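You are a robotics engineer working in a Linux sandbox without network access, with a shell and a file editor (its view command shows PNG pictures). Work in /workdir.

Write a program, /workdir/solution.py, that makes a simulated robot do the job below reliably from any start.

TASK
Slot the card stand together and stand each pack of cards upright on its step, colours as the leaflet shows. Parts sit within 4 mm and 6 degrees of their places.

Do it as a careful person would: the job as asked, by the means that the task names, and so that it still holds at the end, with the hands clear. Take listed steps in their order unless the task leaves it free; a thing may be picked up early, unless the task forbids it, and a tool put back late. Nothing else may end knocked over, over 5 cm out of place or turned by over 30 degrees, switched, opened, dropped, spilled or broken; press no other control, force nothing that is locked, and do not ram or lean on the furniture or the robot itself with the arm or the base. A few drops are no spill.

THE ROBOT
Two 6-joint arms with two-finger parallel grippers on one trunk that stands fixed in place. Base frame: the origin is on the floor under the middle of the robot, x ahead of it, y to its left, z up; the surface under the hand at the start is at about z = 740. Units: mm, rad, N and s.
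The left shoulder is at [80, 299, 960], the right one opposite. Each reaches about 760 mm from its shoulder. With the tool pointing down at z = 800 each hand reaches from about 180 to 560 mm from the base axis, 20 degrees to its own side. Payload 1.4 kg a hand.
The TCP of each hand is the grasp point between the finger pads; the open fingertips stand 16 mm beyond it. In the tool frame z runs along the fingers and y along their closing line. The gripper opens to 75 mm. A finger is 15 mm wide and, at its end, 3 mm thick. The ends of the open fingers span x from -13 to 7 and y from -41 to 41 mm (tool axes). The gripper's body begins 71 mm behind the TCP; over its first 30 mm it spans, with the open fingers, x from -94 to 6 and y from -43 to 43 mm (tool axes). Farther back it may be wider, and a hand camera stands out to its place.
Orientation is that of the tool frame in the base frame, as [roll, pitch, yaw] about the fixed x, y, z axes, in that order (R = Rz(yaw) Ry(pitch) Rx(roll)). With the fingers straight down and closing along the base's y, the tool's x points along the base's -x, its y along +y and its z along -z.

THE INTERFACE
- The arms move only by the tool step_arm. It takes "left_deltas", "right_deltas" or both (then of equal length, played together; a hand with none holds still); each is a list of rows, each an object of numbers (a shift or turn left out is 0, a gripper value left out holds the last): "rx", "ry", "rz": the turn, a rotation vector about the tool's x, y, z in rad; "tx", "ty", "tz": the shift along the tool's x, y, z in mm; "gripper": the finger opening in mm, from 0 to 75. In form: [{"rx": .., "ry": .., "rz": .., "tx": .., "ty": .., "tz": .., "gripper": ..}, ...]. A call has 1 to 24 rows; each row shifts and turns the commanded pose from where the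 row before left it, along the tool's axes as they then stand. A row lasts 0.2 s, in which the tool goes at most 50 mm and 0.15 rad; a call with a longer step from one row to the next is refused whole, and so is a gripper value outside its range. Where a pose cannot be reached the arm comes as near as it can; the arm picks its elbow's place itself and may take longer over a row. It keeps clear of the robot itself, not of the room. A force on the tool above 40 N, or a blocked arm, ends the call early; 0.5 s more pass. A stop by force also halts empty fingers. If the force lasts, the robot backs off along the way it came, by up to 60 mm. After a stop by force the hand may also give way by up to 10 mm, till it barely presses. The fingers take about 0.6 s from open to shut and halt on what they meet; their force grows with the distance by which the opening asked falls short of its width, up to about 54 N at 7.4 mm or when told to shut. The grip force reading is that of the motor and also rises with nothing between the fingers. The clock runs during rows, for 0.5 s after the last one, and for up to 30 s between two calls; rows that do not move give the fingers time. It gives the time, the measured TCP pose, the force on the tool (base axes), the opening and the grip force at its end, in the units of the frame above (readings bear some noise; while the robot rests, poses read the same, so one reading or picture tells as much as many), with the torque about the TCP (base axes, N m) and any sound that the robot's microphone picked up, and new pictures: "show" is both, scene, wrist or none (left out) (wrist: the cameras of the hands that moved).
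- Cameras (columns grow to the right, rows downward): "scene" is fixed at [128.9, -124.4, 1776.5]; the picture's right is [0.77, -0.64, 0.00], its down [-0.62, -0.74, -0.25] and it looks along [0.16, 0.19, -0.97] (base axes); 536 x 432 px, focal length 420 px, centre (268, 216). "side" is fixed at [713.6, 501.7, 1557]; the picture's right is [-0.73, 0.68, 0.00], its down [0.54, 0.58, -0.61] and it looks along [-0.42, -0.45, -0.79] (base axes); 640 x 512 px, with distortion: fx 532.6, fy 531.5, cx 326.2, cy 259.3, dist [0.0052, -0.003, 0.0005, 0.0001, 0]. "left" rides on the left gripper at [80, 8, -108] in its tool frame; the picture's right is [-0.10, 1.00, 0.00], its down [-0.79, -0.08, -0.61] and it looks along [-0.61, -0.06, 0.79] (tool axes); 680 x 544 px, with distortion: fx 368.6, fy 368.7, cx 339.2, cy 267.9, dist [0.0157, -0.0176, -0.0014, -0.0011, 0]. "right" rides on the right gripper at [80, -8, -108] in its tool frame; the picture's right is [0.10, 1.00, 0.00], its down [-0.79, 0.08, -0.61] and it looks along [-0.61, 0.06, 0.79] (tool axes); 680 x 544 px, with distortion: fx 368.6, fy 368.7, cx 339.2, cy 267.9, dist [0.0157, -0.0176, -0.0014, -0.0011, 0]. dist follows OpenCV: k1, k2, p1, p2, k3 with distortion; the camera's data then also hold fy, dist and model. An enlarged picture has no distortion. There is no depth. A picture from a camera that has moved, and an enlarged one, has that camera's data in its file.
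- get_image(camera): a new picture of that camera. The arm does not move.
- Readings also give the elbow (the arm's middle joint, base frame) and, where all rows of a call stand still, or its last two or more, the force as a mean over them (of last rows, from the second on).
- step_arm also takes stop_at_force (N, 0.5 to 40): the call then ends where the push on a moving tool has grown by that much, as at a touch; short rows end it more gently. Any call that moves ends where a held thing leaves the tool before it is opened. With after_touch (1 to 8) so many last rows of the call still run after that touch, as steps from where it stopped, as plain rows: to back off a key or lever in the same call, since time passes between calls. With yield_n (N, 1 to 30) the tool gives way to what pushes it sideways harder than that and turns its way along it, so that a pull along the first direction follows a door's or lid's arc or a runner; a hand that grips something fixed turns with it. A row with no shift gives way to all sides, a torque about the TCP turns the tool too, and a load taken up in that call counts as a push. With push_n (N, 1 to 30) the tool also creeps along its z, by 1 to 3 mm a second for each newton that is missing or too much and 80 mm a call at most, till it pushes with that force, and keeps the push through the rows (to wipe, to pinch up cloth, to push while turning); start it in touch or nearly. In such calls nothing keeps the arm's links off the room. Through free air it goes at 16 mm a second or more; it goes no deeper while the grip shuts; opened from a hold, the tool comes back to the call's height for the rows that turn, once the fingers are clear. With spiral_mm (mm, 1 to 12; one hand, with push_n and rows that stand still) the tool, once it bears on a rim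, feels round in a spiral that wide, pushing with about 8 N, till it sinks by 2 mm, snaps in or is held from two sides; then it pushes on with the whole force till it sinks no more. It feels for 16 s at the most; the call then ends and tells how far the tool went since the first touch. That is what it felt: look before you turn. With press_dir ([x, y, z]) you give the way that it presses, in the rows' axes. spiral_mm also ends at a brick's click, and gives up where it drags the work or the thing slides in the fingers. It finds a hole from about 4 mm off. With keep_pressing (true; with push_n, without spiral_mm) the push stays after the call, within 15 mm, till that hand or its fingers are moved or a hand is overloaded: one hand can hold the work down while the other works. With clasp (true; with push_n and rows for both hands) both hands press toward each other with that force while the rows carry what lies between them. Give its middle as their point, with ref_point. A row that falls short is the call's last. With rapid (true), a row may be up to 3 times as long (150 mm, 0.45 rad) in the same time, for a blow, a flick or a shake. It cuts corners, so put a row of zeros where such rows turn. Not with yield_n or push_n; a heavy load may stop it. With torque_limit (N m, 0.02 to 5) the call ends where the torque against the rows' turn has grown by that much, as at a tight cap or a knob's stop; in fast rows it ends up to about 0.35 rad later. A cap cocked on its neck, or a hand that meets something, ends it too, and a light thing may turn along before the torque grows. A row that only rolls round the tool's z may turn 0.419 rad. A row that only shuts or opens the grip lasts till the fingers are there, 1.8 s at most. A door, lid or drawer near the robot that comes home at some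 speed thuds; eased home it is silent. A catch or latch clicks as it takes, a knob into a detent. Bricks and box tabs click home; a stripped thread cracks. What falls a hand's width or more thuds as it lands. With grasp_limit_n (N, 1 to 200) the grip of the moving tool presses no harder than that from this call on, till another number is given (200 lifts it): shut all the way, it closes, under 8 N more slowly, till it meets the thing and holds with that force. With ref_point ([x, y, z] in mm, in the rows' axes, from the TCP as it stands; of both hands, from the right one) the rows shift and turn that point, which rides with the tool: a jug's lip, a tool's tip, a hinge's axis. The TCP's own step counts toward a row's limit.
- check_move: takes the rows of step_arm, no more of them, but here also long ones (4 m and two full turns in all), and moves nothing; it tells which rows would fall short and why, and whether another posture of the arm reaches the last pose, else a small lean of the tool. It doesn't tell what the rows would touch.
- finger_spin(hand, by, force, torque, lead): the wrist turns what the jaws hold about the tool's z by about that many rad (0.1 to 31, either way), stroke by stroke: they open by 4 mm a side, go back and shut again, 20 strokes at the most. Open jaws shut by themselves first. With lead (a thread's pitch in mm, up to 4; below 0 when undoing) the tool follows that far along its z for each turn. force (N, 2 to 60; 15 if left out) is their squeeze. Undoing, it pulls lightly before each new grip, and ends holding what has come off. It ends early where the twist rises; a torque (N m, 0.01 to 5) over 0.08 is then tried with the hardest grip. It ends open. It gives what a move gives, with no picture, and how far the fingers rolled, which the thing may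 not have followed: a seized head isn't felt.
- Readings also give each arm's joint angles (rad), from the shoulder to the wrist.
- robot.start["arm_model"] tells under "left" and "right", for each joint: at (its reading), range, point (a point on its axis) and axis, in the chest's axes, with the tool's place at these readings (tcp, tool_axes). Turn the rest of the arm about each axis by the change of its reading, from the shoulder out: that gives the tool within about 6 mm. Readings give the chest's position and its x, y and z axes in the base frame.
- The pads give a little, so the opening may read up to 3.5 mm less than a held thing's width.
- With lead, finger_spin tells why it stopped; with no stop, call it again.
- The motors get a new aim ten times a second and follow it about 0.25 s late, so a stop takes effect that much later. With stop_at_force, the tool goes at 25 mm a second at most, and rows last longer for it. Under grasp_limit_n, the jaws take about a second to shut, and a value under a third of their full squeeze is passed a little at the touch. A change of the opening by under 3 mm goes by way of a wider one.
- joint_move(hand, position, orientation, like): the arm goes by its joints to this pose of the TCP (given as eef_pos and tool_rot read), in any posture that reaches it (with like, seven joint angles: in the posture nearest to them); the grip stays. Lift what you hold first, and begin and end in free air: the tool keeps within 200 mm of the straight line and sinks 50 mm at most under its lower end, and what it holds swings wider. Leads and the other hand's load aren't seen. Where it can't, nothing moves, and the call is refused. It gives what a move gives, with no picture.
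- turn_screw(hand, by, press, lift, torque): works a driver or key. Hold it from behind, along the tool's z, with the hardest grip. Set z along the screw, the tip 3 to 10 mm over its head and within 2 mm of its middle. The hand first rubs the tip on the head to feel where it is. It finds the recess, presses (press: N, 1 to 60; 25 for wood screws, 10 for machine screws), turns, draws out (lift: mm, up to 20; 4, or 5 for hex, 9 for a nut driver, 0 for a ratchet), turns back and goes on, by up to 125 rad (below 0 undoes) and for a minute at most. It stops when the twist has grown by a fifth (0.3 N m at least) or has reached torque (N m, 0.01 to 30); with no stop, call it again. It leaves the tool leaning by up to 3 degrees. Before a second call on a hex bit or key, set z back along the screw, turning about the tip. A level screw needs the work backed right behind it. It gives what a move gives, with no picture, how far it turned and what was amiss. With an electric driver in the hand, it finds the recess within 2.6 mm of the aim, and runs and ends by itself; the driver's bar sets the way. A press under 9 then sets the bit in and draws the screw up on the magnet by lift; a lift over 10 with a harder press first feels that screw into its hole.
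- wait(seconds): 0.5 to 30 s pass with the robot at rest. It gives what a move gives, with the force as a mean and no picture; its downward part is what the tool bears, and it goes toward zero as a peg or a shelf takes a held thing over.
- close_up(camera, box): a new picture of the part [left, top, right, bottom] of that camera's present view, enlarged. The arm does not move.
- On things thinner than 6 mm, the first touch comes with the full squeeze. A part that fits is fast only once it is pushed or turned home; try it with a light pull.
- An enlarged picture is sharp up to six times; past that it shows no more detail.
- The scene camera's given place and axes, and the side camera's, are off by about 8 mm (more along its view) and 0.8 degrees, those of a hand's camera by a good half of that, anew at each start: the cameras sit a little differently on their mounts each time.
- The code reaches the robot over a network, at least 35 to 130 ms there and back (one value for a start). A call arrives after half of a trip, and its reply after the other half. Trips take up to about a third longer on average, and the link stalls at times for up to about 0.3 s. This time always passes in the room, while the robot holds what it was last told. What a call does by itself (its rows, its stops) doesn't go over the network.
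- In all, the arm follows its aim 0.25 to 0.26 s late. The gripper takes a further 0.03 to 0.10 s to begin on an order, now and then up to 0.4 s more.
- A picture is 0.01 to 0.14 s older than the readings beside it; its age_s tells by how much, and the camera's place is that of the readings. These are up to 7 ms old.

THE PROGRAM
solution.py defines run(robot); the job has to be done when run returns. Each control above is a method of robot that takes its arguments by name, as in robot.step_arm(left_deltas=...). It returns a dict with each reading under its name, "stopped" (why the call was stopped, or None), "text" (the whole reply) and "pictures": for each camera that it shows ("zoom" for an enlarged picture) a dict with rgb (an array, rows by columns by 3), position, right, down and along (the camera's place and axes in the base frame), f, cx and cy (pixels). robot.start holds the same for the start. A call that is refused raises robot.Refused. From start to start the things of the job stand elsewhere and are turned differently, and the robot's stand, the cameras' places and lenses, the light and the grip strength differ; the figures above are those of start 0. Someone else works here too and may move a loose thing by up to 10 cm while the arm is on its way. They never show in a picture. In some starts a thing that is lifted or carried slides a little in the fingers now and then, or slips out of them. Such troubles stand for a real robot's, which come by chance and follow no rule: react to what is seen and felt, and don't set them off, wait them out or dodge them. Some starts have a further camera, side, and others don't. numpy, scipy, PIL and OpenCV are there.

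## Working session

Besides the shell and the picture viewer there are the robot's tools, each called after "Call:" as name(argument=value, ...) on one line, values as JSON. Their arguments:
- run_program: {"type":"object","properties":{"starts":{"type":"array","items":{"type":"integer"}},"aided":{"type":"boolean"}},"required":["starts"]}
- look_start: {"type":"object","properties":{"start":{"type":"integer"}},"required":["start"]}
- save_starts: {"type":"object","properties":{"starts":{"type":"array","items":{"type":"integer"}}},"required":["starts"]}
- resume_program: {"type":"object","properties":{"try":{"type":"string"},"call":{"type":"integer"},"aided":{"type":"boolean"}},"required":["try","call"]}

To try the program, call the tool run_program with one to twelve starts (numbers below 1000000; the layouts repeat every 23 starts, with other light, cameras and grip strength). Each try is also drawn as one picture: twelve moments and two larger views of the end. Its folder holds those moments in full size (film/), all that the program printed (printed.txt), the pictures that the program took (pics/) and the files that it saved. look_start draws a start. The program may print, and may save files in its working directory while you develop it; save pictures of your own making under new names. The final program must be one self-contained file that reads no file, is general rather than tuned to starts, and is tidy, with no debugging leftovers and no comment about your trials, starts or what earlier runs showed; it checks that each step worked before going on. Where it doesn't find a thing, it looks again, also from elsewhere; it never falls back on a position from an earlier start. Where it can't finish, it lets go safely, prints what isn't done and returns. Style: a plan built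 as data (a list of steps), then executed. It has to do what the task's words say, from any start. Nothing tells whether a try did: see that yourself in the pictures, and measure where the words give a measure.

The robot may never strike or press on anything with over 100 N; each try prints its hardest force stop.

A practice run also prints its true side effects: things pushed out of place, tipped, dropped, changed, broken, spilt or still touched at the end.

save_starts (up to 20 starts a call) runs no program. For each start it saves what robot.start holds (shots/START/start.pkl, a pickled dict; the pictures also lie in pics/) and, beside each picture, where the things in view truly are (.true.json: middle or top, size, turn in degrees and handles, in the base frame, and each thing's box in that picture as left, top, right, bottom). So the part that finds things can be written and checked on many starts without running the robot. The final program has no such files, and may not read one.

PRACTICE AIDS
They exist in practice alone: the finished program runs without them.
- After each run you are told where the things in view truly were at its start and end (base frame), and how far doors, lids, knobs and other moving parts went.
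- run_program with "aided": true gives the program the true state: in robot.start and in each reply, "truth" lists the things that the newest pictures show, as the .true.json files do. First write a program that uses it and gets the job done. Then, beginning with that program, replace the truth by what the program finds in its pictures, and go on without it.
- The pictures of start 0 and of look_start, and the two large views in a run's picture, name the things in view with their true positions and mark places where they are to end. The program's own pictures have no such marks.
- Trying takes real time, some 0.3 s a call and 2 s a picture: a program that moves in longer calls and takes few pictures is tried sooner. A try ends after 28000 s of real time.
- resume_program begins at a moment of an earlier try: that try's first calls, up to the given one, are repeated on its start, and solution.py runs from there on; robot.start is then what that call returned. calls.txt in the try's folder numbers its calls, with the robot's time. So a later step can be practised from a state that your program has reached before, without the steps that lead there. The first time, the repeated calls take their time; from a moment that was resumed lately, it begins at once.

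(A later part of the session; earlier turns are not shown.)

```bash
cd /workdir && cat src/e_arm.py && cat src/i_plan.py
```

```text
# ---------------------------------------------------------------- cameras and arms

class Trouble(Exception):
    """A step did not go as planned."""


class Lost(Trouble):
    """A group of things, or a part of it, is not where it was."""

    def __init__(self, group, part=None):
        super().__init__(f"the {(part or group[0]).name} is not where it should be")
        self.group = group


class Slipped(Trouble):
    """A held body has left the fingers."""

    def __init__(self, body):
        super().__init__(f"the {body.name} slipped out of the fingers")
        self.body = body


class Camera:
    """One of the robot's cameras. Its pose is the best guess of where it truly is."""

    def __init__(self, robot, name):
        self.robot, self.name = robot, name
        self.whole = View(robot.start["pictures"][name])
        self.pose = self.whole.given.copy()

    def look(self, points=None, border=12):
        """A new picture, enlarged round the points if there are any."""
        self.whole.pose, size = self.pose, self.whole.size
        share = 1.0
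        if points is not None:
            pixels = np.clip(self.whole.project(points), 0, size)
            low, high = pixels.min(0) - border, pixels.max(0) + border
            share = max(((high - low) / size).max(), 0.17)
        if share > 0.85:
            view = View(self.robot.get_image(camera=self.name)["pictures"][self.name])
        else:
            first = np.clip((low + high - share * size) / 2, 0, (1 - share) * size)
            frame = [int(value) for value in (*first, *(first + share * size))]
            view = View(self.robot.close_up(camera=self.name, box=frame)["pictures"]["zoom"])
        view.pose = self.pose.copy()
        return view


class Calibration:
    """How far the tool truly lies from its reading: a Gaussian process over postures, taught by the hand's camera."""
    JOINT_OFFSETS = np.array([1.0, 1.0, 1.0, 2.2, 2.2, 2.2]) * DEG
    JOINT_GIVE = np.array([0.3, 0.5, 0.5, 0.8, 0.8, 0.5]) * DEG
    WORLD = np.array([14, 14, 3, 0.3 * DEG, 0.3 * DEG, 0.8 * DEG])
    MOUNT = np.array([1.5, 1.5, 1.5, 0.4 * DEG, 0.4 * DEG, 0.4 * DEG])
    NOISE = np.array([1.5, 1.5, 1.0, 0.25 * DEG, 0.25 * DEG, 0.25 * DEG])

    def __init__(self, side):
        self.side, self.marks = side, []

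    def causes(self, joints):
        frame, moves = shift(-450, 0, -TABLE) @ forward(self.side, joints), jacobian(self.side, joints)
        back = frame[:3, :3].T
        world = np.block([[back, back @ np.cross(np.eye(3), frame[:3, 3]).T], [0 * back, back]])
        steady = np.c_[moves * self.JOINT_OFFSETS, world * self.WORLD, np.diag(self.MOUNT)]
        return joints, steady, moves * self.JOINT_GIVE

    def links(self, joints, steady, local):
        """How the error at one posture goes together with those at the marks."""
        postures, steadies, locals_ = self.marked
        nearness = np.exp(-np.sum((postures - joints) ** 2, 1))[:, None, None]
        return steady @ np.concatenate(steadies).T + local @ np.concatenate(nearness * locals_).T

    def learn(self, joints, error, doubt):
        self.marks = [mark for mark in self.marks if np.linalg.norm(mark[0][0] - joints) > 0.1]
        self.marks.append((self.causes(joints), error, self.NOISE + 2 * doubt))
        causes, errors, noises = zip(*self.marks)
        self.marked, self.errors = list(map(np.array, zip(*causes))), np.ravel(errors)
        links = np.vstack([self.links(*cause) for cause in causes])
        self.weights = np.linalg.inv(links + np.diag(np.ravel(noises) ** 2))

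    def guess(self, joints):
        """The likeliest error at a posture, along the tool's axes, and the doubt about it."""
        here = self.causes(joints)
        variance = np.sum(np.hstack(here[1:]) ** 2, 1)
        if not self.marks:
            return np.zeros(6), np.sqrt(variance)
        links = self.links(*here)
        gain = links @ self.weights
        return gain @ self.errors, np.sqrt(variance - np.sum(gain * links, 1))


class Arm:
    """One arm. Postures are in the terms of its readings; tool poses are where the tool truly is.

    Its grasp is the tool's pose on a part as it was planned; its hold is the part's pose in the tool as last seen.
    """
    STICTION = np.array([0.007, 0.024, -0.012, -0.013, 0.013, 0.011])
    STIFFNESS = np.array([80e3, 80e3, 80e3, 10e3, 10e3, 10e3])
    STRIDE, SWING, ROWS, MOST_SAG = 36.0, 0.13, 24, 0.06

    def __init__(self, robot, name):
        self.robot, self.name, self.side = robot, name, 1 if name == "left" else -1
        self.note(robot.start)
        self.aim, self.sag = self.joints.copy(), np.zeros(6)
        self.camera = Camera(robot, name)
        self.mount = inverse(forward(self.side, self.joints)) @ self.camera.pose
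        self.calibration, self.residue = Calibration(self.side), np.eye(4)
        self.shut, self.grasp, self.held, self.hold = False, None, None, None

    def note(self, reply):
        axes = Rotation.from_euler("xyz", reply[self.name + "_tool_rot"]).as_matrix()
        self.joints = backward(self.side, pose(axes, reply[self.name + "_eef_pos"]))
        self.opening = float(reply[self.name + "_grip_width"])
        self.force = np.array(reply[self.name + "_contact_force"])

    def correction(self, joints):
        return untwist(self.calibration.guess(joints)[0]) @ self.residue

    def tool(self):
        return forward(self.side, self.joints) @ self.correction(self.joints)

    def posture(self, tool):
        joints = backward(self.side, tool)
        for _ in range(3):
            joints = backward(self.side, tool @ inverse(self.correction(joints)))
        return joints

    def saw_itself(self, view, doubt):
        """Take in where a fitted view of the hand's camera shows the tool to be."""
        error = inverse(forward(self.side, self.joints)) @ view.pose @ inverse(self.mount)
        self.calibration.learn(self.joints, twist(error), doubt)
        self.residue = inverse(untwist(self.calibration.guess(self.joints)[0])) @ error

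    def look(self, points=None, border=12):
        self.camera.pose = self.tool() @ self.mount
        view = self.camera.look(points, border)
        view.riders = self.riders(round(self.opening))
        return view

    def riders(self, opening):
        """The hand, somewhat enlarged, in its own camera's frame."""
        return [Body("hand", hand_shape(opening + grow), inverse(self.mount) @ shift(z=2)) for grow in (-3, 3)]

    def bodies(self, tool=None):
        """The links and the hand, with the tool where it is or at another pose."""
        frames = link_frames(self.side, backward(self.side, self.tool() if tool is None else tool))
        return [Body("link", shape, frames[k]) for k, shape in (*LINKS.items(), (5, hand_shape(round(self.opening))))]

    def room(self, tools, bodies, opening=None):
        """The distance from the bodies to the arm and what it holds, at each tool pose."""
        frames = link_frames(self.side, backward(self.side, np.asarray(tools)))
        hand = hand_shape(round(self.opening if opening is None else opening))
        load = [(5, carry(self.hold, self.held.shape.studs))] if self.held else []
        parts = [(k, LINKS[k].studs) for k in (2, 3, 5)] + [(5, hand.studs)] + load
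        return room(np.concatenate([spread(frames[k], studs) for k, studs in parts], -2), bodies)

    def run(self, postures, opening=None):
        """Send the arm through the postures."""
        rows, aims, last = [], [], self.aim
        for aim in np.clip(np.array(postures) - self.sag, LOWEST - 0.04, HIGHEST):
            for count in range(1, 200):
                frames = forward(self.side, np.linspace(last, aim, count + 1))
                steps = np.array([twist(inverse(a) @ b) for a, b in zip(frames, frames[1:])])
                if np.all(np.linalg.norm(steps.reshape(-1, 2, 3), axis=2) < (self.STRIDE, self.SWING)):
                    break
            rows += [dict(zip(("tx", "ty", "tz", "rx", "ry", "rz"), map(float, step))) for step in steps]
            aims += list(np.linspace(last, aim, count + 1)[1:])
            last = aim
        if opening is not None:
            rows[0]["gripper"], self.shut = float(opening), opening == 0
        for first in range(0, len(rows), self.ROWS):
            reply = self.robot.step_arm(**{self.name + "_deltas": rows[first:first + self.ROWS]})
            self.note(reply)
            stopped = reply["stopped"] or ("out of reach" if "out of reach" in reply["text"] else "")
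            self.aim = self.joints if stopped else aims[:first + self.ROWS][-1]
            if self.held:
                self.held.pose = self.tool() @ self.hold
                if "left the tool" in stopped or self.opening < 1.5:
                    raise Slipped(self.unload())
            if stopped:
                raise Trouble(f"the {self.name} arm did not get there: {stopped}")

    def grip(self, opening):
        self.run([self.aim + self.sag] * 3, opening)

    def take(self, body):
        """Reckon from now on with a body in the fingers."""
        added = 0 if self.held else WEIGHTS[body.shape]
        self.held, self.hold = body, inverse(self.tool()) @ body.pose
        self.sag = self.sag + self.give(added)

    def give(self, newtons):
        """How far the joints give under a downward force on the middle of the held body."""
        force = self.tool()[2, :3] * -newtons
        lever = (self.hold @ inverse(self.held.pose) @ self.held.middle())[:3, 3]
        return jacobian(self.side, self.joints).T @ np.r_[force, np.cross(lever, force)] / self.STIFFNESS

    def unload(self):
        """Reckon no longer with the held body, and give it."""
        body = self.held
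        if body:
            self.sag, self.held = self.sag - self.give(WEIGHTS[body.shape]), None
        return body

    def let_go(self, opening):
        """Stop pressing, and open the fingers by stages, so that they do not spring open."""
        self.unload()
        self.run([self.posture(shift(z=2) @ self.tool())] * 2)
        for stage in self.opening + np.array([-4, -0.5, 3]):
            if 3 < stage < opening - 3:
                self.grip(stage)
        self.grip(opening)

    def shake(self, postures, sizes):
        """Go through the postures with a fine tremor, which keeps the joints from sticking."""
        beats = np.broadcast_to(sizes, len(postures)) * (-1) ** np.arange(len(postures))
        self.run([*(np.array(postures) + beats[:, None] * self.STICTION), postures[-1]])

    def line(self, tool, stride):
        """Postures along the straight way from the present aim to a tool pose."""
        start, end = forward(self.side, self.aim + self.sag), forward(self.side, self.posture(tool))
        way = twist(inverse(start) @ end)
        count = int(max(np.linalg.norm(way[:3]), 150 * np.linalg.norm(way[3:])) / stride) + 1
        return [backward(self.side, start @ untwist(way * k / count)) for k in range(1, count + 1)]

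    def glide(self, tool, stride=2.5, tremor=1.2):
        self.shake(self.line(tool, stride), tremor)

    def press(self, tool, newtons):
        """Bring the held body to a pose and bear straight down on it there, with no push to the side."""
        way = np.array(self.line(tool, 1.5) + [self.posture(tool)] * 10)
        share = np.clip((np.arange(len(way)) - len(way) + 14) / 9, 0, 1)
        self.shake(way + share[:, None] * self.give(newtons), 1.2)

    def settle(self, tool, within=1.0, tries=3):
        """Come to rest at a tool pose nearby, in free air, and learn how far the joints sag there."""
        goal, sag = self.posture(tool), self.sag
        for most in (30, 18, 12)[:tries]:
            way = self.line(tool, 4.0)
            self.shake(way + [goal] * 21, np.r_[np.full(len(way), 1.4), np.linspace(1.4, 0.2, 21)])
            miss = twist(inverse(forward(self.side, goal)) @ forward(self.side, self.joints))
            miss = np.linalg.norm(miss[:3]) + 40 * np.linalg.norm(miss[3:])
            self.sag = self.sag + (self.joints - goal) * np.interp(miss, (1.0, 4.0), (0.35, 1.0))
            self.sag = np.clip(self.sag, -self.MOST_SAG, self.MOST_SAG)
            log('   settle', self.name, round(miss, 2), 'sag', self.sag * 1000)  #D
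            if miss > most:
                self.sag = sag
                raise Trouble(f"something is in the way of the {self.name} hand")
            if miss < within:
                break

    def waypoints(self, goal):
        """The present posture, the goal, and postures that a way between them might pass through."""
        strays = RANDOM.normal((0, -0.15, -0.05, 0, 0, 0), 0.25, (300, 6)) * RANDOM.uniform(0.2, 1.6, (300, 1))
        ends = forward(self.side, [self.joints, goal])
        backed = [shift(z=up) @ ends @ shift(z=-back) for up, back in product((0, 20, 40, 70), (0, 45)) if up or back]
        stops = np.r_[backward(self.side, np.concatenate(backed)),
                      self.joints + RANDOM.uniform(0, 1, (300, 1)) * (goal - self.joints) + strays]
        return np.r_[[self.joints, goal], stops[leeway(stops) > 0.08][:120]]

    def route(self, goal, bodies, opening, margin):
        """The corners of the shortest way to a posture that keeps a margin from the bodies, or None."""
        def rooms(postures, errors):
            tools = forward(self.side, postures) @ np.array([untwist(error) for error in errors])
            return self.room(tools, bodies, opening)

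        def clear(a, b):
            count = int(np.linalg.norm(stops[a] - stops[b]) / 0.06) + 3
            postures = np.linspace(stops[a], stops[b], count)
            near_ends = (free[:2] - 4 + 60 * np.linalg.norm(postures[:, None] - stops[:2], axis=2)).min(1)
            return np.all(rooms(postures, np.linspace(offs[a], offs[b], count)) >= np.minimum(near_ends, margin))

        stops, passed = self.waypoints(goal), set()
        offs = np.array([self.calibration.guess(stop)[0] for stop in stops])
        free = rooms(stops, offs)
        usable = (free > margin) | (np.arange(len(stops)) < 2)
        lengths = (np.linalg.norm(stops[:, None] - stops, axis=2) + 0.1) * np.outer(usable, usable)
        for _ in range(500):
            before, way = dijkstra(lengths, indices=1, return_predecessors=True)[1], [0]
            if before[0] < 0:
                break
            while way[-1] != 1:
                way.append(before[way[-1]])
            for leg in set(zip(way, way[1:])) - passed:
                if not clear(*leg):
                    lengths[leg] = lengths[leg[::-1]] = 0
                    break
                passed.add(leg)
            else:
                log('   travel', self.name, 'via', len(way) - 2, 'checks', _, 'ends', free[:2], 'goal', goal, margin)  #D
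                return stops[way]
        return None

    def travel(self, tool, bodies, opening=None):
        """Go to a tool pose by a way that keeps as clear of the bodies as it can."""
        self.residue = np.eye(4)
        goal = self.posture(tool)
        for margin in (32, 24, 16):
            corners = self.route(goal, bodies, max(self.opening, opening or 0), margin)
            if corners is not None:
                ease = goal + unit(corners[-2] - goal) * min(0.04, np.linalg.norm(corners[-2] - goal))
                return self.run([*corners[1:-1], ease, goal], opening)
        raise Trouble(f"there is no free way for the {self.name} arm")


# ---------------------------------------------------------------- the plan

Step = namedtuple("Step", "words action arguments")


def get_bearings(bench):
    """Find the things, and teach each arm where its camera and its tool truly are."""
    bench.survey()
    for name in ("slat tray", "pack tray"):
        arm = bench.arm_beside(bench.groups[name])
        bench.fit_mount(arm)
        bench.overviews.append(bench.look_over(arm, bench.groups[name]))
        bench.look_over(arm, bench.stand)
        bench.park(arm)


def leaflet_views(bench, points):
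    """Enlarged views of some points on the leaflet: from above, and then from each hand."""
    yield bench.scene.look(points, 30)
    for arm in bench.arms:
        bench.park(bench.other(arm))
        arm.travel(bench.viewpoint(arm, points, np.pi - arm.side * 25 * DEG, 40 * DEG, 420), bench.obstacles(arm), 75)
        yield arm.look(points, 60)


def read_leaflet(bench, packs):
    """The packs in the order of the stripes in the leaflet's view from above, which runs from front to back."""
    sheet, tints = bench.groups["leaflet"][0].pose, np.array([bench.colour_of(pack) for pack in packs])
    tints = unit(tints - tints.mean(0))
    for view in leaflet_views(bench, carry(sheet, LEAFLET_STRIPES.reshape(-1, 3))):
        readings = []
        for height in range(-36, 45, 2):
            stripes = np.array([colour([view], row, ()) for row in carry(sheet @ shift(z=height), LEAFLET_STRIPES)])
            stripes -= stripes.mean(0)
            order = linear_sum_assignment(-stripes @ tints.T)[1]
            readings.append((np.sum(stripes * tints[order]), np.sum(unit(stripes) * tints[order], 1), order))
        _, likeness, order = max(readings, key=lambda reading: reading[0])
        log('  colours', likeness, order, 'height', 2 * np.argmax([r[0] for r in readings]) - 36, 'best', round(_), 'rival', round(max([0] + [r[0] for r in readings if np.any(r[2] != order)])))  #D
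        if likeness.min() > 0.9:
            return [packs[index] for index in order]
    raise Lost(bench.groups["leaflet"])


def sort_parts(bench):
    """Give every part its arm and its seat: the teal slat goes in front, the packs as the leaflet's colours run."""
    trays = [bench.groups["pack tray"], bench.groups["slat tray"]]
    packs, slats = read_leaflet(bench, trays[0][2:]), trays[1][2:]
    teal = min(slats, key=lambda slat: bench.colour_of(slat)[0])
    slats.sort(key=lambda slat: slat is not teal)
    arms = [bench.arm_beside(tray) for tray in trays]
    bench.jobs = {CHEEK: [(arm, tray[1], cheek_seat(arm.side)) for arm, tray in zip(arms, trays)],
                  SLAT: [(arms[1], slat, slat_seat(step)) for step, slat in enumerate(slats)],
                  PACK: [(arms[0], pack, pack_seat(step)) for step, pack in enumerate(packs)]}


def look_at_packs(bench, arm):
    """Look at the finished stand from the front. Gives each pack's shift and turn from its place."""
    _, packs, seats = zip(*bench.jobs[PACK])
    points, bearing = studs_of(bench.stand), yaw_of(bench.base.pose) + np.pi - arm.side * 40 * DEG
    arm.travel(bench.viewpoint(arm, points, bearing, 32 * DEG, 370), bench.obstacles(arm), 75)
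    put(packs, bench.base.pose @ np.array(seats))
    bench.locate(arm, bench.stand)
    view, places = arm.look(points), [pack.middle() for pack in packs]
    leans = [Play([pack], pack.pose @ shift(z=15), (0.7, 1.5, 0.01), (0.001, 5, 0.5)) for pack in packs]
    shares = match([view], bench.stand, [Play([view], bench.base.pose, 2.0, 0.5), *leans], judged=list(zip(packs)))
    log('  inspect', np.array(shares), '\n', np.array([twist(inverse(place) @ pack.middle()) / SIX for place, pack in zip(places, packs)]))  #D
    if min(shares) < FAIR_MATCH:
        raise Trouble(f"no pack is seen standing on step {np.argmin(shares) + 1}")
    return np.array([twist(inverse(place) @ pack.middle()) for place, pack in zip(places, packs)])


def right_pack(bench, arm, step):
    """Push a pack that has tipped forward upright again, with the shut fingertips."""
    def at(x, z, hand):
        return bench.base.pose @ pack_seat(step) @ shift(x, 0, z) @ hand

    hands = np.array([rot_z(-arm.side * yaw * DEG) @ rot_y(-tilt * DEG) @ DOWN @ shift(z=-16)
                      for yaw, tilt in product((0, 15, 30), (45, 55))])
    hand = hands[np.argmax(np.minimum(leeway(backward(arm.side, at(-45, 110, hands))), 0.3))]
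    arm.travel(at(-45, 110, hand), bench.obstacles(arm), 0)
    bench.locate(arm, bench.stand)
    arm.settle(at(-34, 79, hand), within=2.5)
    arm.glide(at(-12, 79, hand), 1.0)
    arm.glide(at(-45, 110, hand))


def inspect(bench):
    """See that every pack stands upright in its place, and right any that has tipped."""
    helper = bench.other(bench.jobs[PACK][0][0])
    bench.park(bench.other(helper))
    for _ in range(6):
        errors = look_at_packs(bench, helper)
        if errors[:, 4].min() > -4.5 * DEG:
            break
        right_pack(bench, helper, errors[:, 4].argmin())
    wrong = np.any(np.linalg.norm(errors.reshape(-1, 2, 3), axis=2) > (4, 6 * DEG), 1)
    if wrong.any():
        raise Trouble(f"the pack on step {wrong.argmax() + 1} is out of its place")


def make_plan():
    """The leaflet's steps in their order: the base, the cheeks, the slats and the packs, from the front to the back."""
    return [Step("find the things and read the leaflet", get_bearings, ()),
            Step("sort the parts", sort_parts, ()),
            Step("set out the base", set_out_base, ()),
            *[Step(f"slot in cheek {k + 1}", install, (CHEEK, k)) for k in range(2)],
            *[Step(f"slot in slat {k + 1}", install, (SLAT, k)) for k in range(6)],
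            *[Step(f"stand its pack on step {k + 1}", install, (PACK, k)) for k in range(5)],
            Step("see that all is in place", inspect, ()),
            Step("draw the hands back", Bench.park, ())]


# ---------------------------------------------------------------- carrying out the plan

def back_off(bench, arm):
    """Raise a hand till it is clear of everything. A part comes along, unless it is in its seat."""
    if arm.held is bench.base:
        put_down(arm, standing(bench.base))
    for _, part, seat in bench.jobs[arm.held.shape] if arm.held else ():
        if part is arm.held and is_seated(bench, part, seat):
            release(arm, bench.stand)
    if arm.shut and not arm.held:
        arm.let_go(arm.opening + 7)
    for _ in range(4):
        if arm.room(arm.tool(), bench.things() + bench.stand_ins()) < 15:
            arm.glide(within_reach(arm, shift(*arm.tool()[:3, 3]) @ shift(z=30), pose(arm.tool())))


def take_stock(bench, trouble):
    """Get clear after a trouble, and find again what has moved."""
    for arm in bench.arms:
        back_off(bench, arm)
    if isinstance(trouble, Lost):
        bench.find(trouble.group)
    elif isinstance(trouble, Slipped) and trouble.body is bench.base:
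        bench.base.pose = standing(bench.base)
        bench.find(bench.stand)


def put_back(bench, arm):
    """Stand the held part in its holder again, feeling for the gap."""
    part, (tray, holder) = arm.held, bench.holders[arm.held]
    home, across = tray[0].pose @ holder, np.eye(3)[np.argmin(part.shape.high - part.shape.low)]

    def at(aside, height):
        return within_reach(arm, home @ shift(*aside * across) @ shift(z=height), inverse(arm.hold))

    arm.travel(at(0, HANDLING[part.shape].lift), bench.obstacles(arm))
    for aside in (0, 2, -2, 4, -4, 6, -6):
        arm.settle(at(aside, 34), within=2.0, tries=2)
        arm.glide(at(aside, 0))
        log('  put back', aside, twist(inverse(home) @ part.pose) / SIX, arm.force)  #D
        if part.pose[2, 3] < home[2, 3] + 9:
            break
    release(arm, tray)


def stand_down(bench):
    """Give up safely: nothing stays in the hands, and they are drawn back."""
    for arm in bench.arms:
        back_off(bench, arm)
        if arm.held:
            put_back(bench, arm)
    bench.park()


def carry_out(robot, bench, step):
    """Do a step, and try it again after a trouble. Gives the last trouble if it cannot be done."""
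    trouble, bench.just_found = None, []
    for _ in range(6):
        try:
            if trouble:
                take_stock(bench, trouble)
            step.action(bench, *step.arguments)
            return None
        except (Trouble, robot.Refused) as new:
            log('TROUBLE', new)  #D
            print(f"While trying to {step.words}: {new}")
            trouble = new
    return trouble


def run(robot):
    bench, plan = Bench(robot), make_plan()
    for index, step in enumerate(plan):
        log('STEP', step.words)  #D
        trouble = carry_out(robot, bench, step)
        if trouble:
            carry_out(robot, bench, Step("let go", stand_down, ()))
            print(f"Stopped because {trouble}. Not done: {'; '.join(rest.words for rest in plan[index:])}.")
            log('NOT DONE', trouble)  #D
            return
    print("The stand is slotted together and every pack stands on its step.")
```

```bash
cd /workdir && cat src/d_body.py src/f_bench.py src/b_kit.py && cat dev/fake.py dev/all.sh
```

```text
# ---------------------------------------------------------------- the arms' build
# Joints, from the shoulder out: pan, shoulder, elbow, wrist pitch, wrist yaw, roll. Side is 1 on the left, else -1.

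LOWEST = np.array([-1.5, -1.2, 0.42, -1.536, -1.536, -2.059])
HIGHEST = np.array([1.5, 1.9, 2.75, 1.536, 1.536, 2.059])
JOINT_AXES = (2, 1, 1, 1, 0, 2)
UPPER_ARM, FOREARM, ELBOW_SET, WRIST = 264.0, 245.0, 60.0, 74.0
TOOL = np.array([44.0, 0.0, 166.3])
DOWN = pose(np.diag([-1.0, 1.0, -1.0]))
LINKS = {1: Shape(box(-33, 33, -45, 45, -30, 297)),
         2: Shape(box(-88, 33, -45, 45, -33, 70), box(-88, -32, -38, 38, 70, 275)),
         3: Shape(box(-70, 35, -35, 35, -30, 104)),
         5: Shape(box(-73, -15, -29, 29, -190, -101), box(-15, 70, -10, 10, -135, -118),
                  box(64, 106, -24, 24, -140, -96))}
FIXTURES = [Body("table", Shape(box(190, 1000, -800, 800, TABLE - 100, TABLE))),
            Body("trunk", Shape(box(-80, 190, -420, 420, 800, 895), box(-65, 10, -35, 35, 895, 1600))),
            Body("bounds", Shape(box(-300, 1000, -800, -690, 700, 1600), box(-300, 1000, 690, 800, 700, 1600)))]
UNSEEN = Body("whatever stands on the table", Shape(box(330, 1000, -600, 600, TABLE, TABLE + 190)))


def shoulder(side):
    return np.array([60.0, 300.0 * side, 960.0])


def link_frames(side, joints):
    """The frame after each joint, the last moved on to the TCP. Takes one posture or an array of them."""
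    joints = np.asarray(joints, float)
    starts = (shoulder(side), (20, 0, 0), (0, 0, UPPER_ARM), (-ELBOW_SET, 0, FOREARM), (0, 0, WRIST), (0, 0, 0))
    frames = [np.eye(4)]
    for index, (axis, start) in enumerate(zip(JOINT_AXES, starts)):
        step = np.broadcast_to(shift(*start), joints.shape[:-1] + (4, 4)).copy()
        a, b, angle = (axis + 1) % 3, (axis + 2) % 3, joints[..., index]
        step[..., a, a] = step[..., b, b] = np.cos(angle)
        step[..., b, a], step[..., a, b] = np.sin(angle), -np.sin(angle)
        frames.append(frames[-1] @ step)
    return frames[1:-1] + [frames[-1] @ shift(*TOOL)]


def forward(side, joints):
    return link_frames(side, joints)[-1]


def backward(side, tool):
    """The joints that put the TCP at a pose, or at each of an array of poses. Out of reach, the elbow is straight."""
    axes = tool[..., :3, :3]
    wrist = tool[..., :3, 3] - axes @ TOOL - shoulder(side)
    pan = np.arctan2(wrist[..., 1], wrist[..., 0])
    cos, sin = np.cos(pan)[..., None], np.sin(pan)[..., None]
    outward, across = cos * axes[..., 0, :] + sin * axes[..., 1, :], cos * axes[..., 1, :] - sin * axes[..., 0, :]
    pitch = np.arctan2(outward[..., 2], axes[..., 2, 2]) % (2 * np.pi)
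    out = np.hypot(wrist[..., 0], wrist[..., 1]) - 20 - WRIST * np.sin(pitch)
    up = wrist[..., 2] - WRIST * np.cos(pitch)
    forearm = np.hypot(ELBOW_SET, FOREARM)
    bend = np.arccos(np.clip((out ** 2 + up ** 2 - UPPER_ARM ** 2 - forearm ** 2) / (2 * UPPER_ARM * forearm), -1, 1))
    lean = np.arctan2(out, up) - np.arctan2(forearm * np.sin(bend), UPPER_ARM + forearm * np.cos(bend))
    elbow = bend + np.arctan2(ELBOW_SET, FOREARM)
    return np.stack([pan, lean, elbow, pitch - lean - elbow, -np.arcsin(np.clip(across[..., 2], -1, 1)),
                     np.arctan2(across[..., 0], across[..., 1])], -1)


def jacobian(side, joints):
    """How the TCP shifts and turns, along its own axes, with each joint."""
    frames = link_frames(side, joints)
    local = inverse(frames[-1]) @ np.array(frames[:-1] + [frames[-1] @ shift(*-TOOL)])
    axes = local[np.arange(6), :3, JOINT_AXES]
    return np.c_[np.cross(local[:, :3, 3], axes), axes].T


def leeway(joints):
    """How far the joint that is nearest to its limit is from it."""
    return np.minimum(joints - LOWEST, HIGHEST - joints).min(-1)


@lru_cache(maxsize=20)
def hand_shape(opening, fingers=True):
    """The gripper in the tool's frame; its edges are those of the fingers that its own camera sees."""
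    prisms, edges = [box(-94, 6, -43, 43, -101, -68)], []
    for side in (-1, 1):
        slices = [(3.5, [(6.5, 16), (-6, 16), (-10, 8.5), (-21, -4), (6.5, -4)]),
                  (8, [(6.5, -4), (-21, -4), (-38, -23), (6.5, -23)]),
                  (15, [(6.5, -23), (-38, -23), (-55, -42), (6.5, -42)]),
                  (22, [(6.5, -42), (-55, -42), (-92, -62), (-92, -75), (6.5, -75)])]
        for thickness, outline in slices if fingers else ():
            prisms.append(Prism(1, *sorted(side * (opening / 2 + np.array([0, thickness]))), outline))
        for ends in (((-10, -0.4, 8.5), (-38, 1.0, -23.4)), ((6.5, 2.86, 10), (6.5, 5.34, -4)),
                     ((6.5, 7.22, -14), (6.5, 18.93, -42))):
            edges.append([(x, side * (y + opening / 2), z) for x, y, z in ends] + [(0.6, 0, -0.8)] * 2)
    return Shape(*prisms, edges=np.array(edges))


# ---------------------------------------------------------------- knowing where things are

def grid_places(xs, ys):
    return np.stack(np.meshgrid(xs, ys, 0.0), -1).reshape(-1, 3)


def on_table(group, mm, degrees):
    """The play of a group that may slide and turn on a level surface."""
    return Play(group, shift(*group[0].pose[:3, 3]), (mm, mm, 0.01), (0.001, 0.001, degrees))


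class Bench:
    """The robot and what it knows of the things on the table."""

    def __init__(self, robot):
        self.arms = [Arm(robot, "left"), Arm(robot, "right")]
        self.scene = Camera(robot, "scene")
        self.groups = kit()
        self.stand, self.base = self.groups["stand"], self.groups["stand"][0]
        self.holders = {part: (group, inverse(group[0].pose) @ part.pose)
                        for group in self.groups.values() for part in group[1:]}
        self.found, self.just_found = [], []
        self.overviews, self.jobs = [], {}

    def other(self, arm):
        return self.arms[arm is self.arms[0]]

    def arm_beside(self, group):
        return self.arms[int(group[0].pose[1, 3] < self.base.pose[1, 3])]

    def things(self, *but):
        return [body for group in self.found for body in group if body not in but]

    def has_fallen(self, arm, part):
        return part is not arm.held and part not in self.things()

    def places(self, part, seat):
        """The groups that have a place for a part, each with the part's pose there."""
        return [(group, group[0].pose @ place) for group, place in (self.holders[part], (self.stand, seat))]

    def stand_ins(self):
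        """Bodies in the places where a part that has slipped out may be standing."""
        return [Body(part.name, part.shape, frame) for jobs in self.jobs.values() for arm, part, seat in jobs
                if self.has_fallen(arm, part) for _, frame in self.places(part, seat)]

    def obstacles(self, arm):
        other = self.other(arm)
        unknown = [UNSEEN] if len(self.found) < len(self.groups) else self.stand_ins()
        return FIXTURES + unknown + self.things() + other.bodies() + ([other.held] if other.held else [])

    def park(self, *arms):
        """Draw the given arms, or both, back from the table."""
        for arm in arms or self.arms:
            tool = shift(250, 460 * arm.side, 1070 if arm.held else 1030) @ rot_z(0.5 * arm.side) @ rot_y(-0.35) @ DOWN
            if np.linalg.norm(arm.posture(tool) - arm.joints) > 0.15:
                arm.travel(tool, self.obstacles(arm))

    def lookouts(self):
        """Cameras to seek with, one after the other, each with the places it overlooks and its doubt in degrees."""
        self.park()
        yield self.scene, grid_places(np.arange(240, 900, 8.0), np.arange(-520, 521, 8.0)), 0.8
        for arm, y in product([arm for arm in self.arms if not arm.held], (80, 300)):
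            places = grid_places(np.arange(330, 670, 6.0), arm.side * np.arange(y - 130, y + 130, 6.0))
            self.park(self.other(arm))
            arm.travel(self.viewpoint(arm, places + (0, 0, TABLE), np.pi, 50 * DEG, 560), self.obstacles(arm), 75)
            yield arm, places, arm.calibration.guess(arm.joints)[1][3:].max() / DEG

    def find(self, group):
        """Seek a group all over the table: from above, and failing that with the hands."""
        home, things = poses(group), self.things(*group)
        yaws = (np.arange(-180, 180, 5) if group is self.stand else np.arange(-48, 49, 4)) * DEG
        for camera, places, tilt in self.lookouts():
            others = things + [body for arm in self.arms if arm is not camera for body in arm.bodies()]
            whole, results = camera.look(), [(0, home)]
            places = places[whole.shows(places + (0, 0, TABLE + 10), others)]
            places = places[room(places[:, None] + (0, 0, TABLE + 10), things) > 50]
            for move in sweep(whole, group, places, yaws) if len(places) else ():
                put(group, move @ home)
                view = camera.look(studs_of(group))
                if group == [self.base]:
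                    self.face_base(view)
                lens = Play([view], shift(*group[0].pose[:3, 3]), (0.01, 0.01, 12), (tilt, tilt, 0.001))
                share, = match([view], group, [on_table(group, 6, 3)], [lens], others, least=250)
                results.append((share, poses(group)))
                if share > CLEAR_MATCH:
                    break
            share, frames = max(results, key=lambda result: result[0])
            put(group, frames if share > FAIR_MATCH else home)
            if share > FAIR_MATCH:
                self.found = [known for known in self.found if known is not group] + [group]
                self.just_found.append(group)
                return
        raise Trouble(f"the {group[0].name} is not to be seen")

    def face_base(self, view):
        """Of the base's four like-looking turns, take the one whose slots lie on the dark ones in the view."""
        floors = [(x, y, 0) for front, back in TABS for x in np.arange(front + 2, back - 1) for y in (-45, 45)]
        home, results = self.base.pose, []
        for quarter in range(4):
            self.base.pose = home @ rot_z(quarter * np.pi / 2)
            search([view], [self.base], on_table(self.stand, 6, 3))
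            results.append((view.read(view.tone, view.project(carry(self.base.pose, floors))).mean(), self.base.pose))
        self.base.pose = min(results, key=lambda result: result[0])[1]

    def survey(self):
        """Find everything from above, and tell from that how the scene camera truly sits."""
        leaflet, groups = self.groups["leaflet"], [self.groups["pack tray"], self.groups["slat tray"], self.stand]
        for group in (leaflet, *groups):
            self.find(group)
        self.park()
        self.overviews = [self.scene.look(studs_of(group)) for group in groups]
        lens = Play([self.scene, *self.overviews], shift(*self.base.pose[:3, 3]), (0.01, 0.01, 12), (0.8, 0.8, 0.001))
        match(self.overviews, self.things(*leaflet), [on_table(group, 2, 1) for group in groups], [lens], judged=groups)

    def colour_of(self, part):
        """The colour of a pack's plain top, or of a slat's faces."""
        levels = [(0, 90.2)] if part.shape is PACK else [(x, z) for x in (-3.2, 3.2) for z in range(30, 82, 5)]
        points = [(x, y, z) for x, z in levels for y in range(-55, 56, 5)]
        return colour(self.overviews, carry(part.pose, points), self.things())

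    def viewpoint(self, arm, points, bearing, height, distance, avoid=None):
        """A tool pose from which the hand's camera sees the points, near a given bearing, height angle and distance."""
        middle = (points.min(0) + points.max(0)) / 2
        strays = RANDOM.normal(size=(1500, 4)) * RANDOM.uniform(0, 1.6, (1500, 1))
        strays = strays[np.argsort(np.linalg.norm(strays, axis=1))]
        view = arm.camera.whole
        view.riders = arm.riders(75)
        obstacles = FIXTURES + self.things() + avoid if avoid else self.obstacles(arm)
        for around, above, away, roll in (bearing, height, distance, 0) + strays * (18 * DEG, 10 * DEG, 45, 25 * DEG):
            view.pose = (shift(*middle) @ rot_z(around) @ rot_y(-np.pi / 2 - above) @ shift(z=-away)
                         @ rot_z(roll - np.pi / 2) @ rot_x(-15 * DEG))
            tool = view.pose @ inverse(arm.mount)
            if (leeway(backward(arm.side, tool)) > 0.18 and arm.room(tool, obstacles, 75) > 50
                    and len(view.shows(points, ())) > 0.85 * len(points)):
                log('   viewpoint', arm.name, round(around / DEG), round(above / DEG), round(away), round(roll / DEG))  #D
                return tool
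        raise Trouble(f"the {arm.name} hand finds no place to look from")

    def look_over(self, arm, group, part=None):
        """Look at a group, or a part of it, from a distance, which teaches the arm where it truly is."""
        points = (part or group[0]).studs()
        home = shoulder(arm.side) - points.mean(0)
        arm.travel(self.viewpoint(arm, points, np.arctan2(home[1], home[0]), 55 * DEG, 380), self.obstacles(arm), 75)
        return self.locate(arm, group)

    def fit_mount(self, arm):
        """Find where the hand's camera sits by the look of its own fingers."""
        views, hands = [], []
        for index, opening in enumerate((18, 44, 75)):
            arm.grip(opening)
            shape = hand_shape(round(arm.opening, 1))
            views.append(arm.look(carry(arm.tool(), shape.edges[:, :2].reshape(-1, 3)), 35))
            apart = arm.mount @ shift(3000 * index) @ inverse(arm.mount)
            views[-1].pose, views[-1].riders = apart @ arm.mount, []
            hands.append(Body("fingers", Shape(box(-60, -59, 0, 1, -90, -89), edges=shape.edges), apart))
        if match(views, hands, [Play(views, arm.mount, (3, 3, 7), 0.0001)])[0] < FAIR_MATCH:
            raise Trouble(f"the {arm.name} camera does not see its fingers")
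        log('   mount', arm.name, (views[0].pose - arm.mount)[:3, 3])  #D
        arm.mount = views[0].pose

    def locate(self, arm, group, part=None, slid=1.0):
        """Tell from the hand's own camera where the tool is with respect to a group, and how a part stands in it.

        A doubtful result means that the group has been moved, unless it has only just been found there.
        """
        view, singled = arm.look(), [[part]] if part else []
        doubt = arm.calibration.guess(arm.joints)[1]
        hand = Play([view], arm.tool(), doubt[:3] + 1.5, doubt[3:] / DEG + 0.3)
        loose = [hand, on_table(group, slid, slid / 2)] + [on_table(single, 1.0, 0.5) for single in singled]
        tight = [on_table(known, 1.0, 0.4) for known in self.found if known is not group]
        bodies = self.things(*self.groups["leaflet"])
        home = poses(bodies)
        shares = match([view], bodies, loose, tight, self.other(arm).bodies(), [group] + singled)
        surprise = np.linalg.norm(twist(inverse(arm.tool()) @ view.pose @ inverse(arm.mount)) / hand.sigma)
        log('   located', arm.name, 'moved', twist(inverse(arm.tool()) @ view.pose @ inverse(arm.mount)) / SIX, 'prior', hand.sigma / SIX, np.array(shares))  #D
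        doubtful = (shares[0] < GOOD_MATCH or surprise > 3.5) and group not in self.just_found
        if doubtful or min(shares) < FAIR_MATCH:
            put(bodies, home)
            raise Lost(group, part if shares[0] > GOOD_MATCH else None)
        arm.saw_itself(view, hand.doubt)
        return view


# ---------------------------------------------------------------- the kit
# In every part's frame x runs from the stand's front to its back, y to the left and z up.

TABLE = 740.0
BASE_TOP = 18.5
STEP_RUN, STEP_RISE = 21.0, 26.0
FIRST_NOTCH = (-52.5, 15.0)
NOTCH_HALF, NOTCH_DEPTH, CHAMFER = 3.3, 14.0, 1.5
CHEEK_APART = 45.0
TABS, TAB_DEPTH = ((-56.0, -36.0), (18.0, 56.0)), 12.0


def notch(step):
    """The middle of the floor of a cheek's notch."""
    return np.array([FIRST_NOTCH[0] + step * STEP_RUN, 0.0, FIRST_NOTCH[1] + step * STEP_RISE])


def cheek_shape():
    outline = [(-66, 0), (-66, FIRST_NOTCH[1] + NOTCH_DEPTH)]
    for x, _, z in map(notch, range(6)):
        front, back, low, high = x - NOTCH_HALF, x + NOTCH_HALF, z + NOTCH_DEPTH, min(z + NOTCH_DEPTH + STEP_RISE, 169)
        outline += [(front - CHAMFER, low), (front, low - CHAMFER), (front, z), (back, z),
                    (back, high - CHAMFER), (back + CHAMFER, high)]
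    outline += [(66, 169), (66, 0)]
    for front, back in TABS[::-1]:
        outline += [(back, 0), (back, CHAMFER - TAB_DEPTH), (back - CHAMFER, -TAB_DEPTH),
                    (front + CHAMFER, -TAB_DEPTH), (front, CHAMFER - TAB_DEPTH), (front, 0)]
    return Shape(Prism(1, -3, 3, outline))


def slat_shape():
    outline = corner(70, 79, 5, 0) + corner(-70, 79, 5, 1) + corner(-70, 5, 5, 2)
    for y in (-CHEEK_APART, CHEEK_APART):
        right, left = y - NOTCH_HALF, y + NOTCH_HALF
        outline += [(right - CHAMFER, 0), (right, CHAMFER), (right, NOTCH_DEPTH), (left, NOTCH_DEPTH),
                    (left, CHAMFER), (left + CHAMFER, 0)]
    return Shape(Prism(0, -3, 3, outline + corner(70, 5, 5, 3)))


def base_shape():
    outline = corner(72, 77, 8, 0) + corner(-72, 77, 8, 1) + corner(-72, -77, 8, 2) + corner(72, -77, 8, 3)
    slots = [rectangle(front - 0.3, back + 0.3, y - NOTCH_HALF, y + NOTCH_HALF)
             for y in (-CHEEK_APART, CHEEK_APART) for front, back in TABS]
    return Shape(Prism(2, -BASE_TOP, 0, outline, *slots))


def leaflet_shape():
    """A sheet ruled into eight panels; it stands on its lower edge, with its face toward -x."""
    sheet = box(0, 1, -209, 209, 0, 297)
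    rules = [((0, y, 4), (0, y, 266)) for y in range(-200, 201, 100)]
    rules += [((0, -200, z), (0, 200, z)) for z in (135, 266)]
    for frame in (rectangle(-209, 209, 0, 297), rectangle(-195, -105, 17, 102)):
        rules += [((0, *frame[k - 1]), (0, *frame[k])) for k in range(4)]
    return Shape(sheet, edges=np.array([(*ends, (-1, 0, 0), (-1, 0, 0)) for ends in rules], float))


def pack_shape():
    """A block with a light border printed on its front."""
    block, frame = box(-6, 6, -63.3, 63.3, 0.3, 90), rectangle(-58.2, 58.2, 4.7, 85.7)
    border = [((-6.3, *frame[k - 1]), (-6.3, *frame[k]), (-1, 0, 0), (0, 0, 0)) for k in range(4)]
    return Shape(block, edges=np.r_[block.edges(), border])


CHEEK, SLAT, BASE, LEAFLET, PACK = cheek_shape(), slat_shape(), base_shape(), leaflet_shape(), pack_shape()
WEIGHTS = {BASE: 3.0, CHEEK: 0.5, SLAT: 0.45, PACK: 0.8}
LEAFLET_LEAN = 28.5 * DEG
LEAFLET_STRIPES = np.array([[(0, y, 37 + 11.3 * step) for y in range(-175, -124, 5)] for step in range(5)])


def filled_tray(name, shape, count, pitch, row, block_top, cheek_row):
    """A tray, its cheek and its row of parts from the front to the back, as they come."""
    floor, places = 8, (np.arange(count) - (count - 1) / 2) * pitch
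    rim = Prism(2, 0, 13.5, rectangle(-130, 130, -115, 115), rectangle(-127.2, 127.2, -112.2, 112.2))
    faces = (places[:, None] + np.array([-1, 1]) * (shape.high[0] + 1)).ravel()
    blocks = [box(*span, row - 30, row + 30, floor, block_top)
              for span in np.r_[faces[0] - 8, faces, faces[-1] + 8].reshape(-1, 2)]
    bars = [box(-60, 60, cheek_row + y, cheek_row + y + 8, floor, 31) for y in (-12, 4)]
    tray = Shape(rim, *blocks, *bars, box(-128, 128, -113, 113, 0, floor - 0.1), edges=Shape(rim, *blocks, *bars).edges)
    return [Body(name + " tray", tray), Body("cheek", CHEEK, shift(0, cheek_row, floor + TAB_DEPTH)),
            *[Body(name, shape, shift(x, row, floor)) for x in places]]


def kit():
    """The loose things on the table, each as a list: first what stands on the table, then what that carries."""
    groups = {"slat tray": filled_tray("slat", SLAT, 6, 40, -30.2, 24, 88),
              "pack tray": filled_tray("pack", PACK, 5, 49, 36.2, 27.5, -80),
              "stand": [Body("base", BASE, shift(z=BASE_TOP))],
              "leaflet": [Body("leaflet", LEAFLET, rot_y(LEAFLET_LEAN))]}
    for group in groups.values():
        for body in group:
            body.pose = shift(z=TABLE) @ body.pose
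    return groups
# kinematic dry run of planning on all layouts, no vision
exec(open('dev/lib.py').read())
SIX=np.array([1,1,1,DEG,DEG,DEG]); OUT=[]
def log(*a): OUT.append(' '.join(map(str,a)))
class Fake:
    def __init__(s,n):
        s.start=start(n); s.st=dict(s.start); s.T={h:forward(sd,backward(sd,tool(s.start,h))) for h,sd in(('left',1),('right',-1))}; s.rows=0
    def step_arm(s,**kw):
        for h in s.T:
            for r in kw.get(h+'_deltas',[]):
                s.T[h]=s.T[h]@untwist(np.array([r[k] for k in("tx", "ty", "tz", "rx", "ry", "rz")])); s.rows+=1
                if 'gripper' in r: s.st[h+'_grip_width']=r['gripper'] or s.thick
            s.st[h+'_eef_pos']=s.T[h][:3,3]; s.st[h+'_tool_rot']=Rotation.from_matrix(s.T[h][:3,:3]).as_euler('xyz')
        return dict(s.st,stopped=None,text='')
WEIGHTS[BASE]=0.5
Bench.locate=lambda *a,**k:None
def watch(bench,arm,part,seat,*a,**k):
    seat=bench.base.pose@seat
    if arm.held and (inverse(seat)@part.pose)[2,3]<0: arm.glide(seat@inverse(arm.hold))
    feet=np.array(HANDLING[part.shape].feet); return carry(inverse(seat)@part.pose,feet)-feet
import traceback
Arm.look=lambda s,*a:Body('v',None)
def match(*a,**k): return [1]*5
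Camera.look=lambda *a:None
def read_leaflet(b,packs):
    for _ in leaflet_views(b,carry(b.groups['leaflet'][0].pose,LEAFLET_STRIPES.reshape(-1,3))): pass
    return [packs[i] for i in (2,4,0,1,3)]
for n in map(int,sys.argv[1:]) if sys.argv[1:] else range(23):
    R=Fake(n); B=Bench(R); [put(B.groups[k],poses(g)) for k,g in true_groups(n).items()]; OUT.clear(); t0=time.time()
    for a in B.arms: B.park(a)
    for _ in B.lookouts(): pass
    B.park(); B.found=list(B.groups.values())
    B.colour_of=lambda p:np.eye(5)[B.groups['pack tray'].index(p)-2] if p.shape is PACK else [B.groups['slat tray'].index(p)]
    try:
        for st in make_plan()[1:]:
            log('STEP',st.words); R.thick=36 if not st.arguments else min(st.arguments[0].high-st.arguments[0].low)
            st.action(B,*st.arguments)
        for a in B.arms: B.park(a)
    except Trouble as e: print('  FAIL',st.words,e,[l.split(' in ')[-1] for l in traceback.format_exc().splitlines() if ', in ' in l][1:])
    g=[eval(l.split('grasp ')[1].split(' slack')[0]) for l in OUT if l.startswith('  grasp')]
    print(n,'%ds'%(time.time()-t0),'rows',R.rows,'basemoves',sum('base grip' in l for l in OUT),' '.join('%d/%d'%(a[0][0],a[2]) for a in g),'min slack/reach/free',[min(float(l.split()[k]) for l in OUT if l.startswith('  grasp')) for k in(-7,-5,-1)],'cost',max(float(l.split()[-3]) for l in OUT if l.startswith('  grasp')),'maxchecks',max(int(l.split('checks ')[1].split()[0]) for l in OUT if 'checks' in l),flush=True)
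    for l in OUT:
        if 'leans' in l and min(map(float,l.split('elbows')[1].strip(' []').split()))<0.6: print('     ',l)
    open('v/fake.txt','w').write('\n'.join(OUT))
(OMP_NUM_THREADS=1 python3 dev/fake.py 0 1 2 3 4 5 6 7 8 9 10 11 > v/f1.txt & OMP_NUM_THREADS=1 python3 dev/fake.py 12 13 14 15 16 17 18 19 20 21 22 > v/f2.txt; wait; cat v/f1.txt v/f2.txt | cut -c1-220)
```

```bash
cd /workdir && ls runs | tail -30; ls runs/034* | head -40
```

```text
029_start11
029_start12
029_start15
029_start2
029_start3
029_start4
029_start6
029_start7
029_start8
029_start9
030_start13
030_start14
030_start20
030_start4
031_start10
031_start13
031_start14
031_start2
031_start20
031_start4
031_start7
031_start9
032_start9
033_start9
034_start1
034_start17
034_start19
034_start3
034_start4
034_start9
runs/034_start1:
calls.txt
film
film.png
log.txt
ov
pics
printed.txt
solution.py

runs/034_start17:
calls.txt
film
film.png
log.txt
ov
pics
printed.txt
solution.py

runs/034_start19:
calls.txt
film
film.png
log.txt
ov
pics
printed.txt
solution.py

runs/034_start3:
calls.txt
film
film.png
log.txt
ov
pics
printed.txt
solution.py
```

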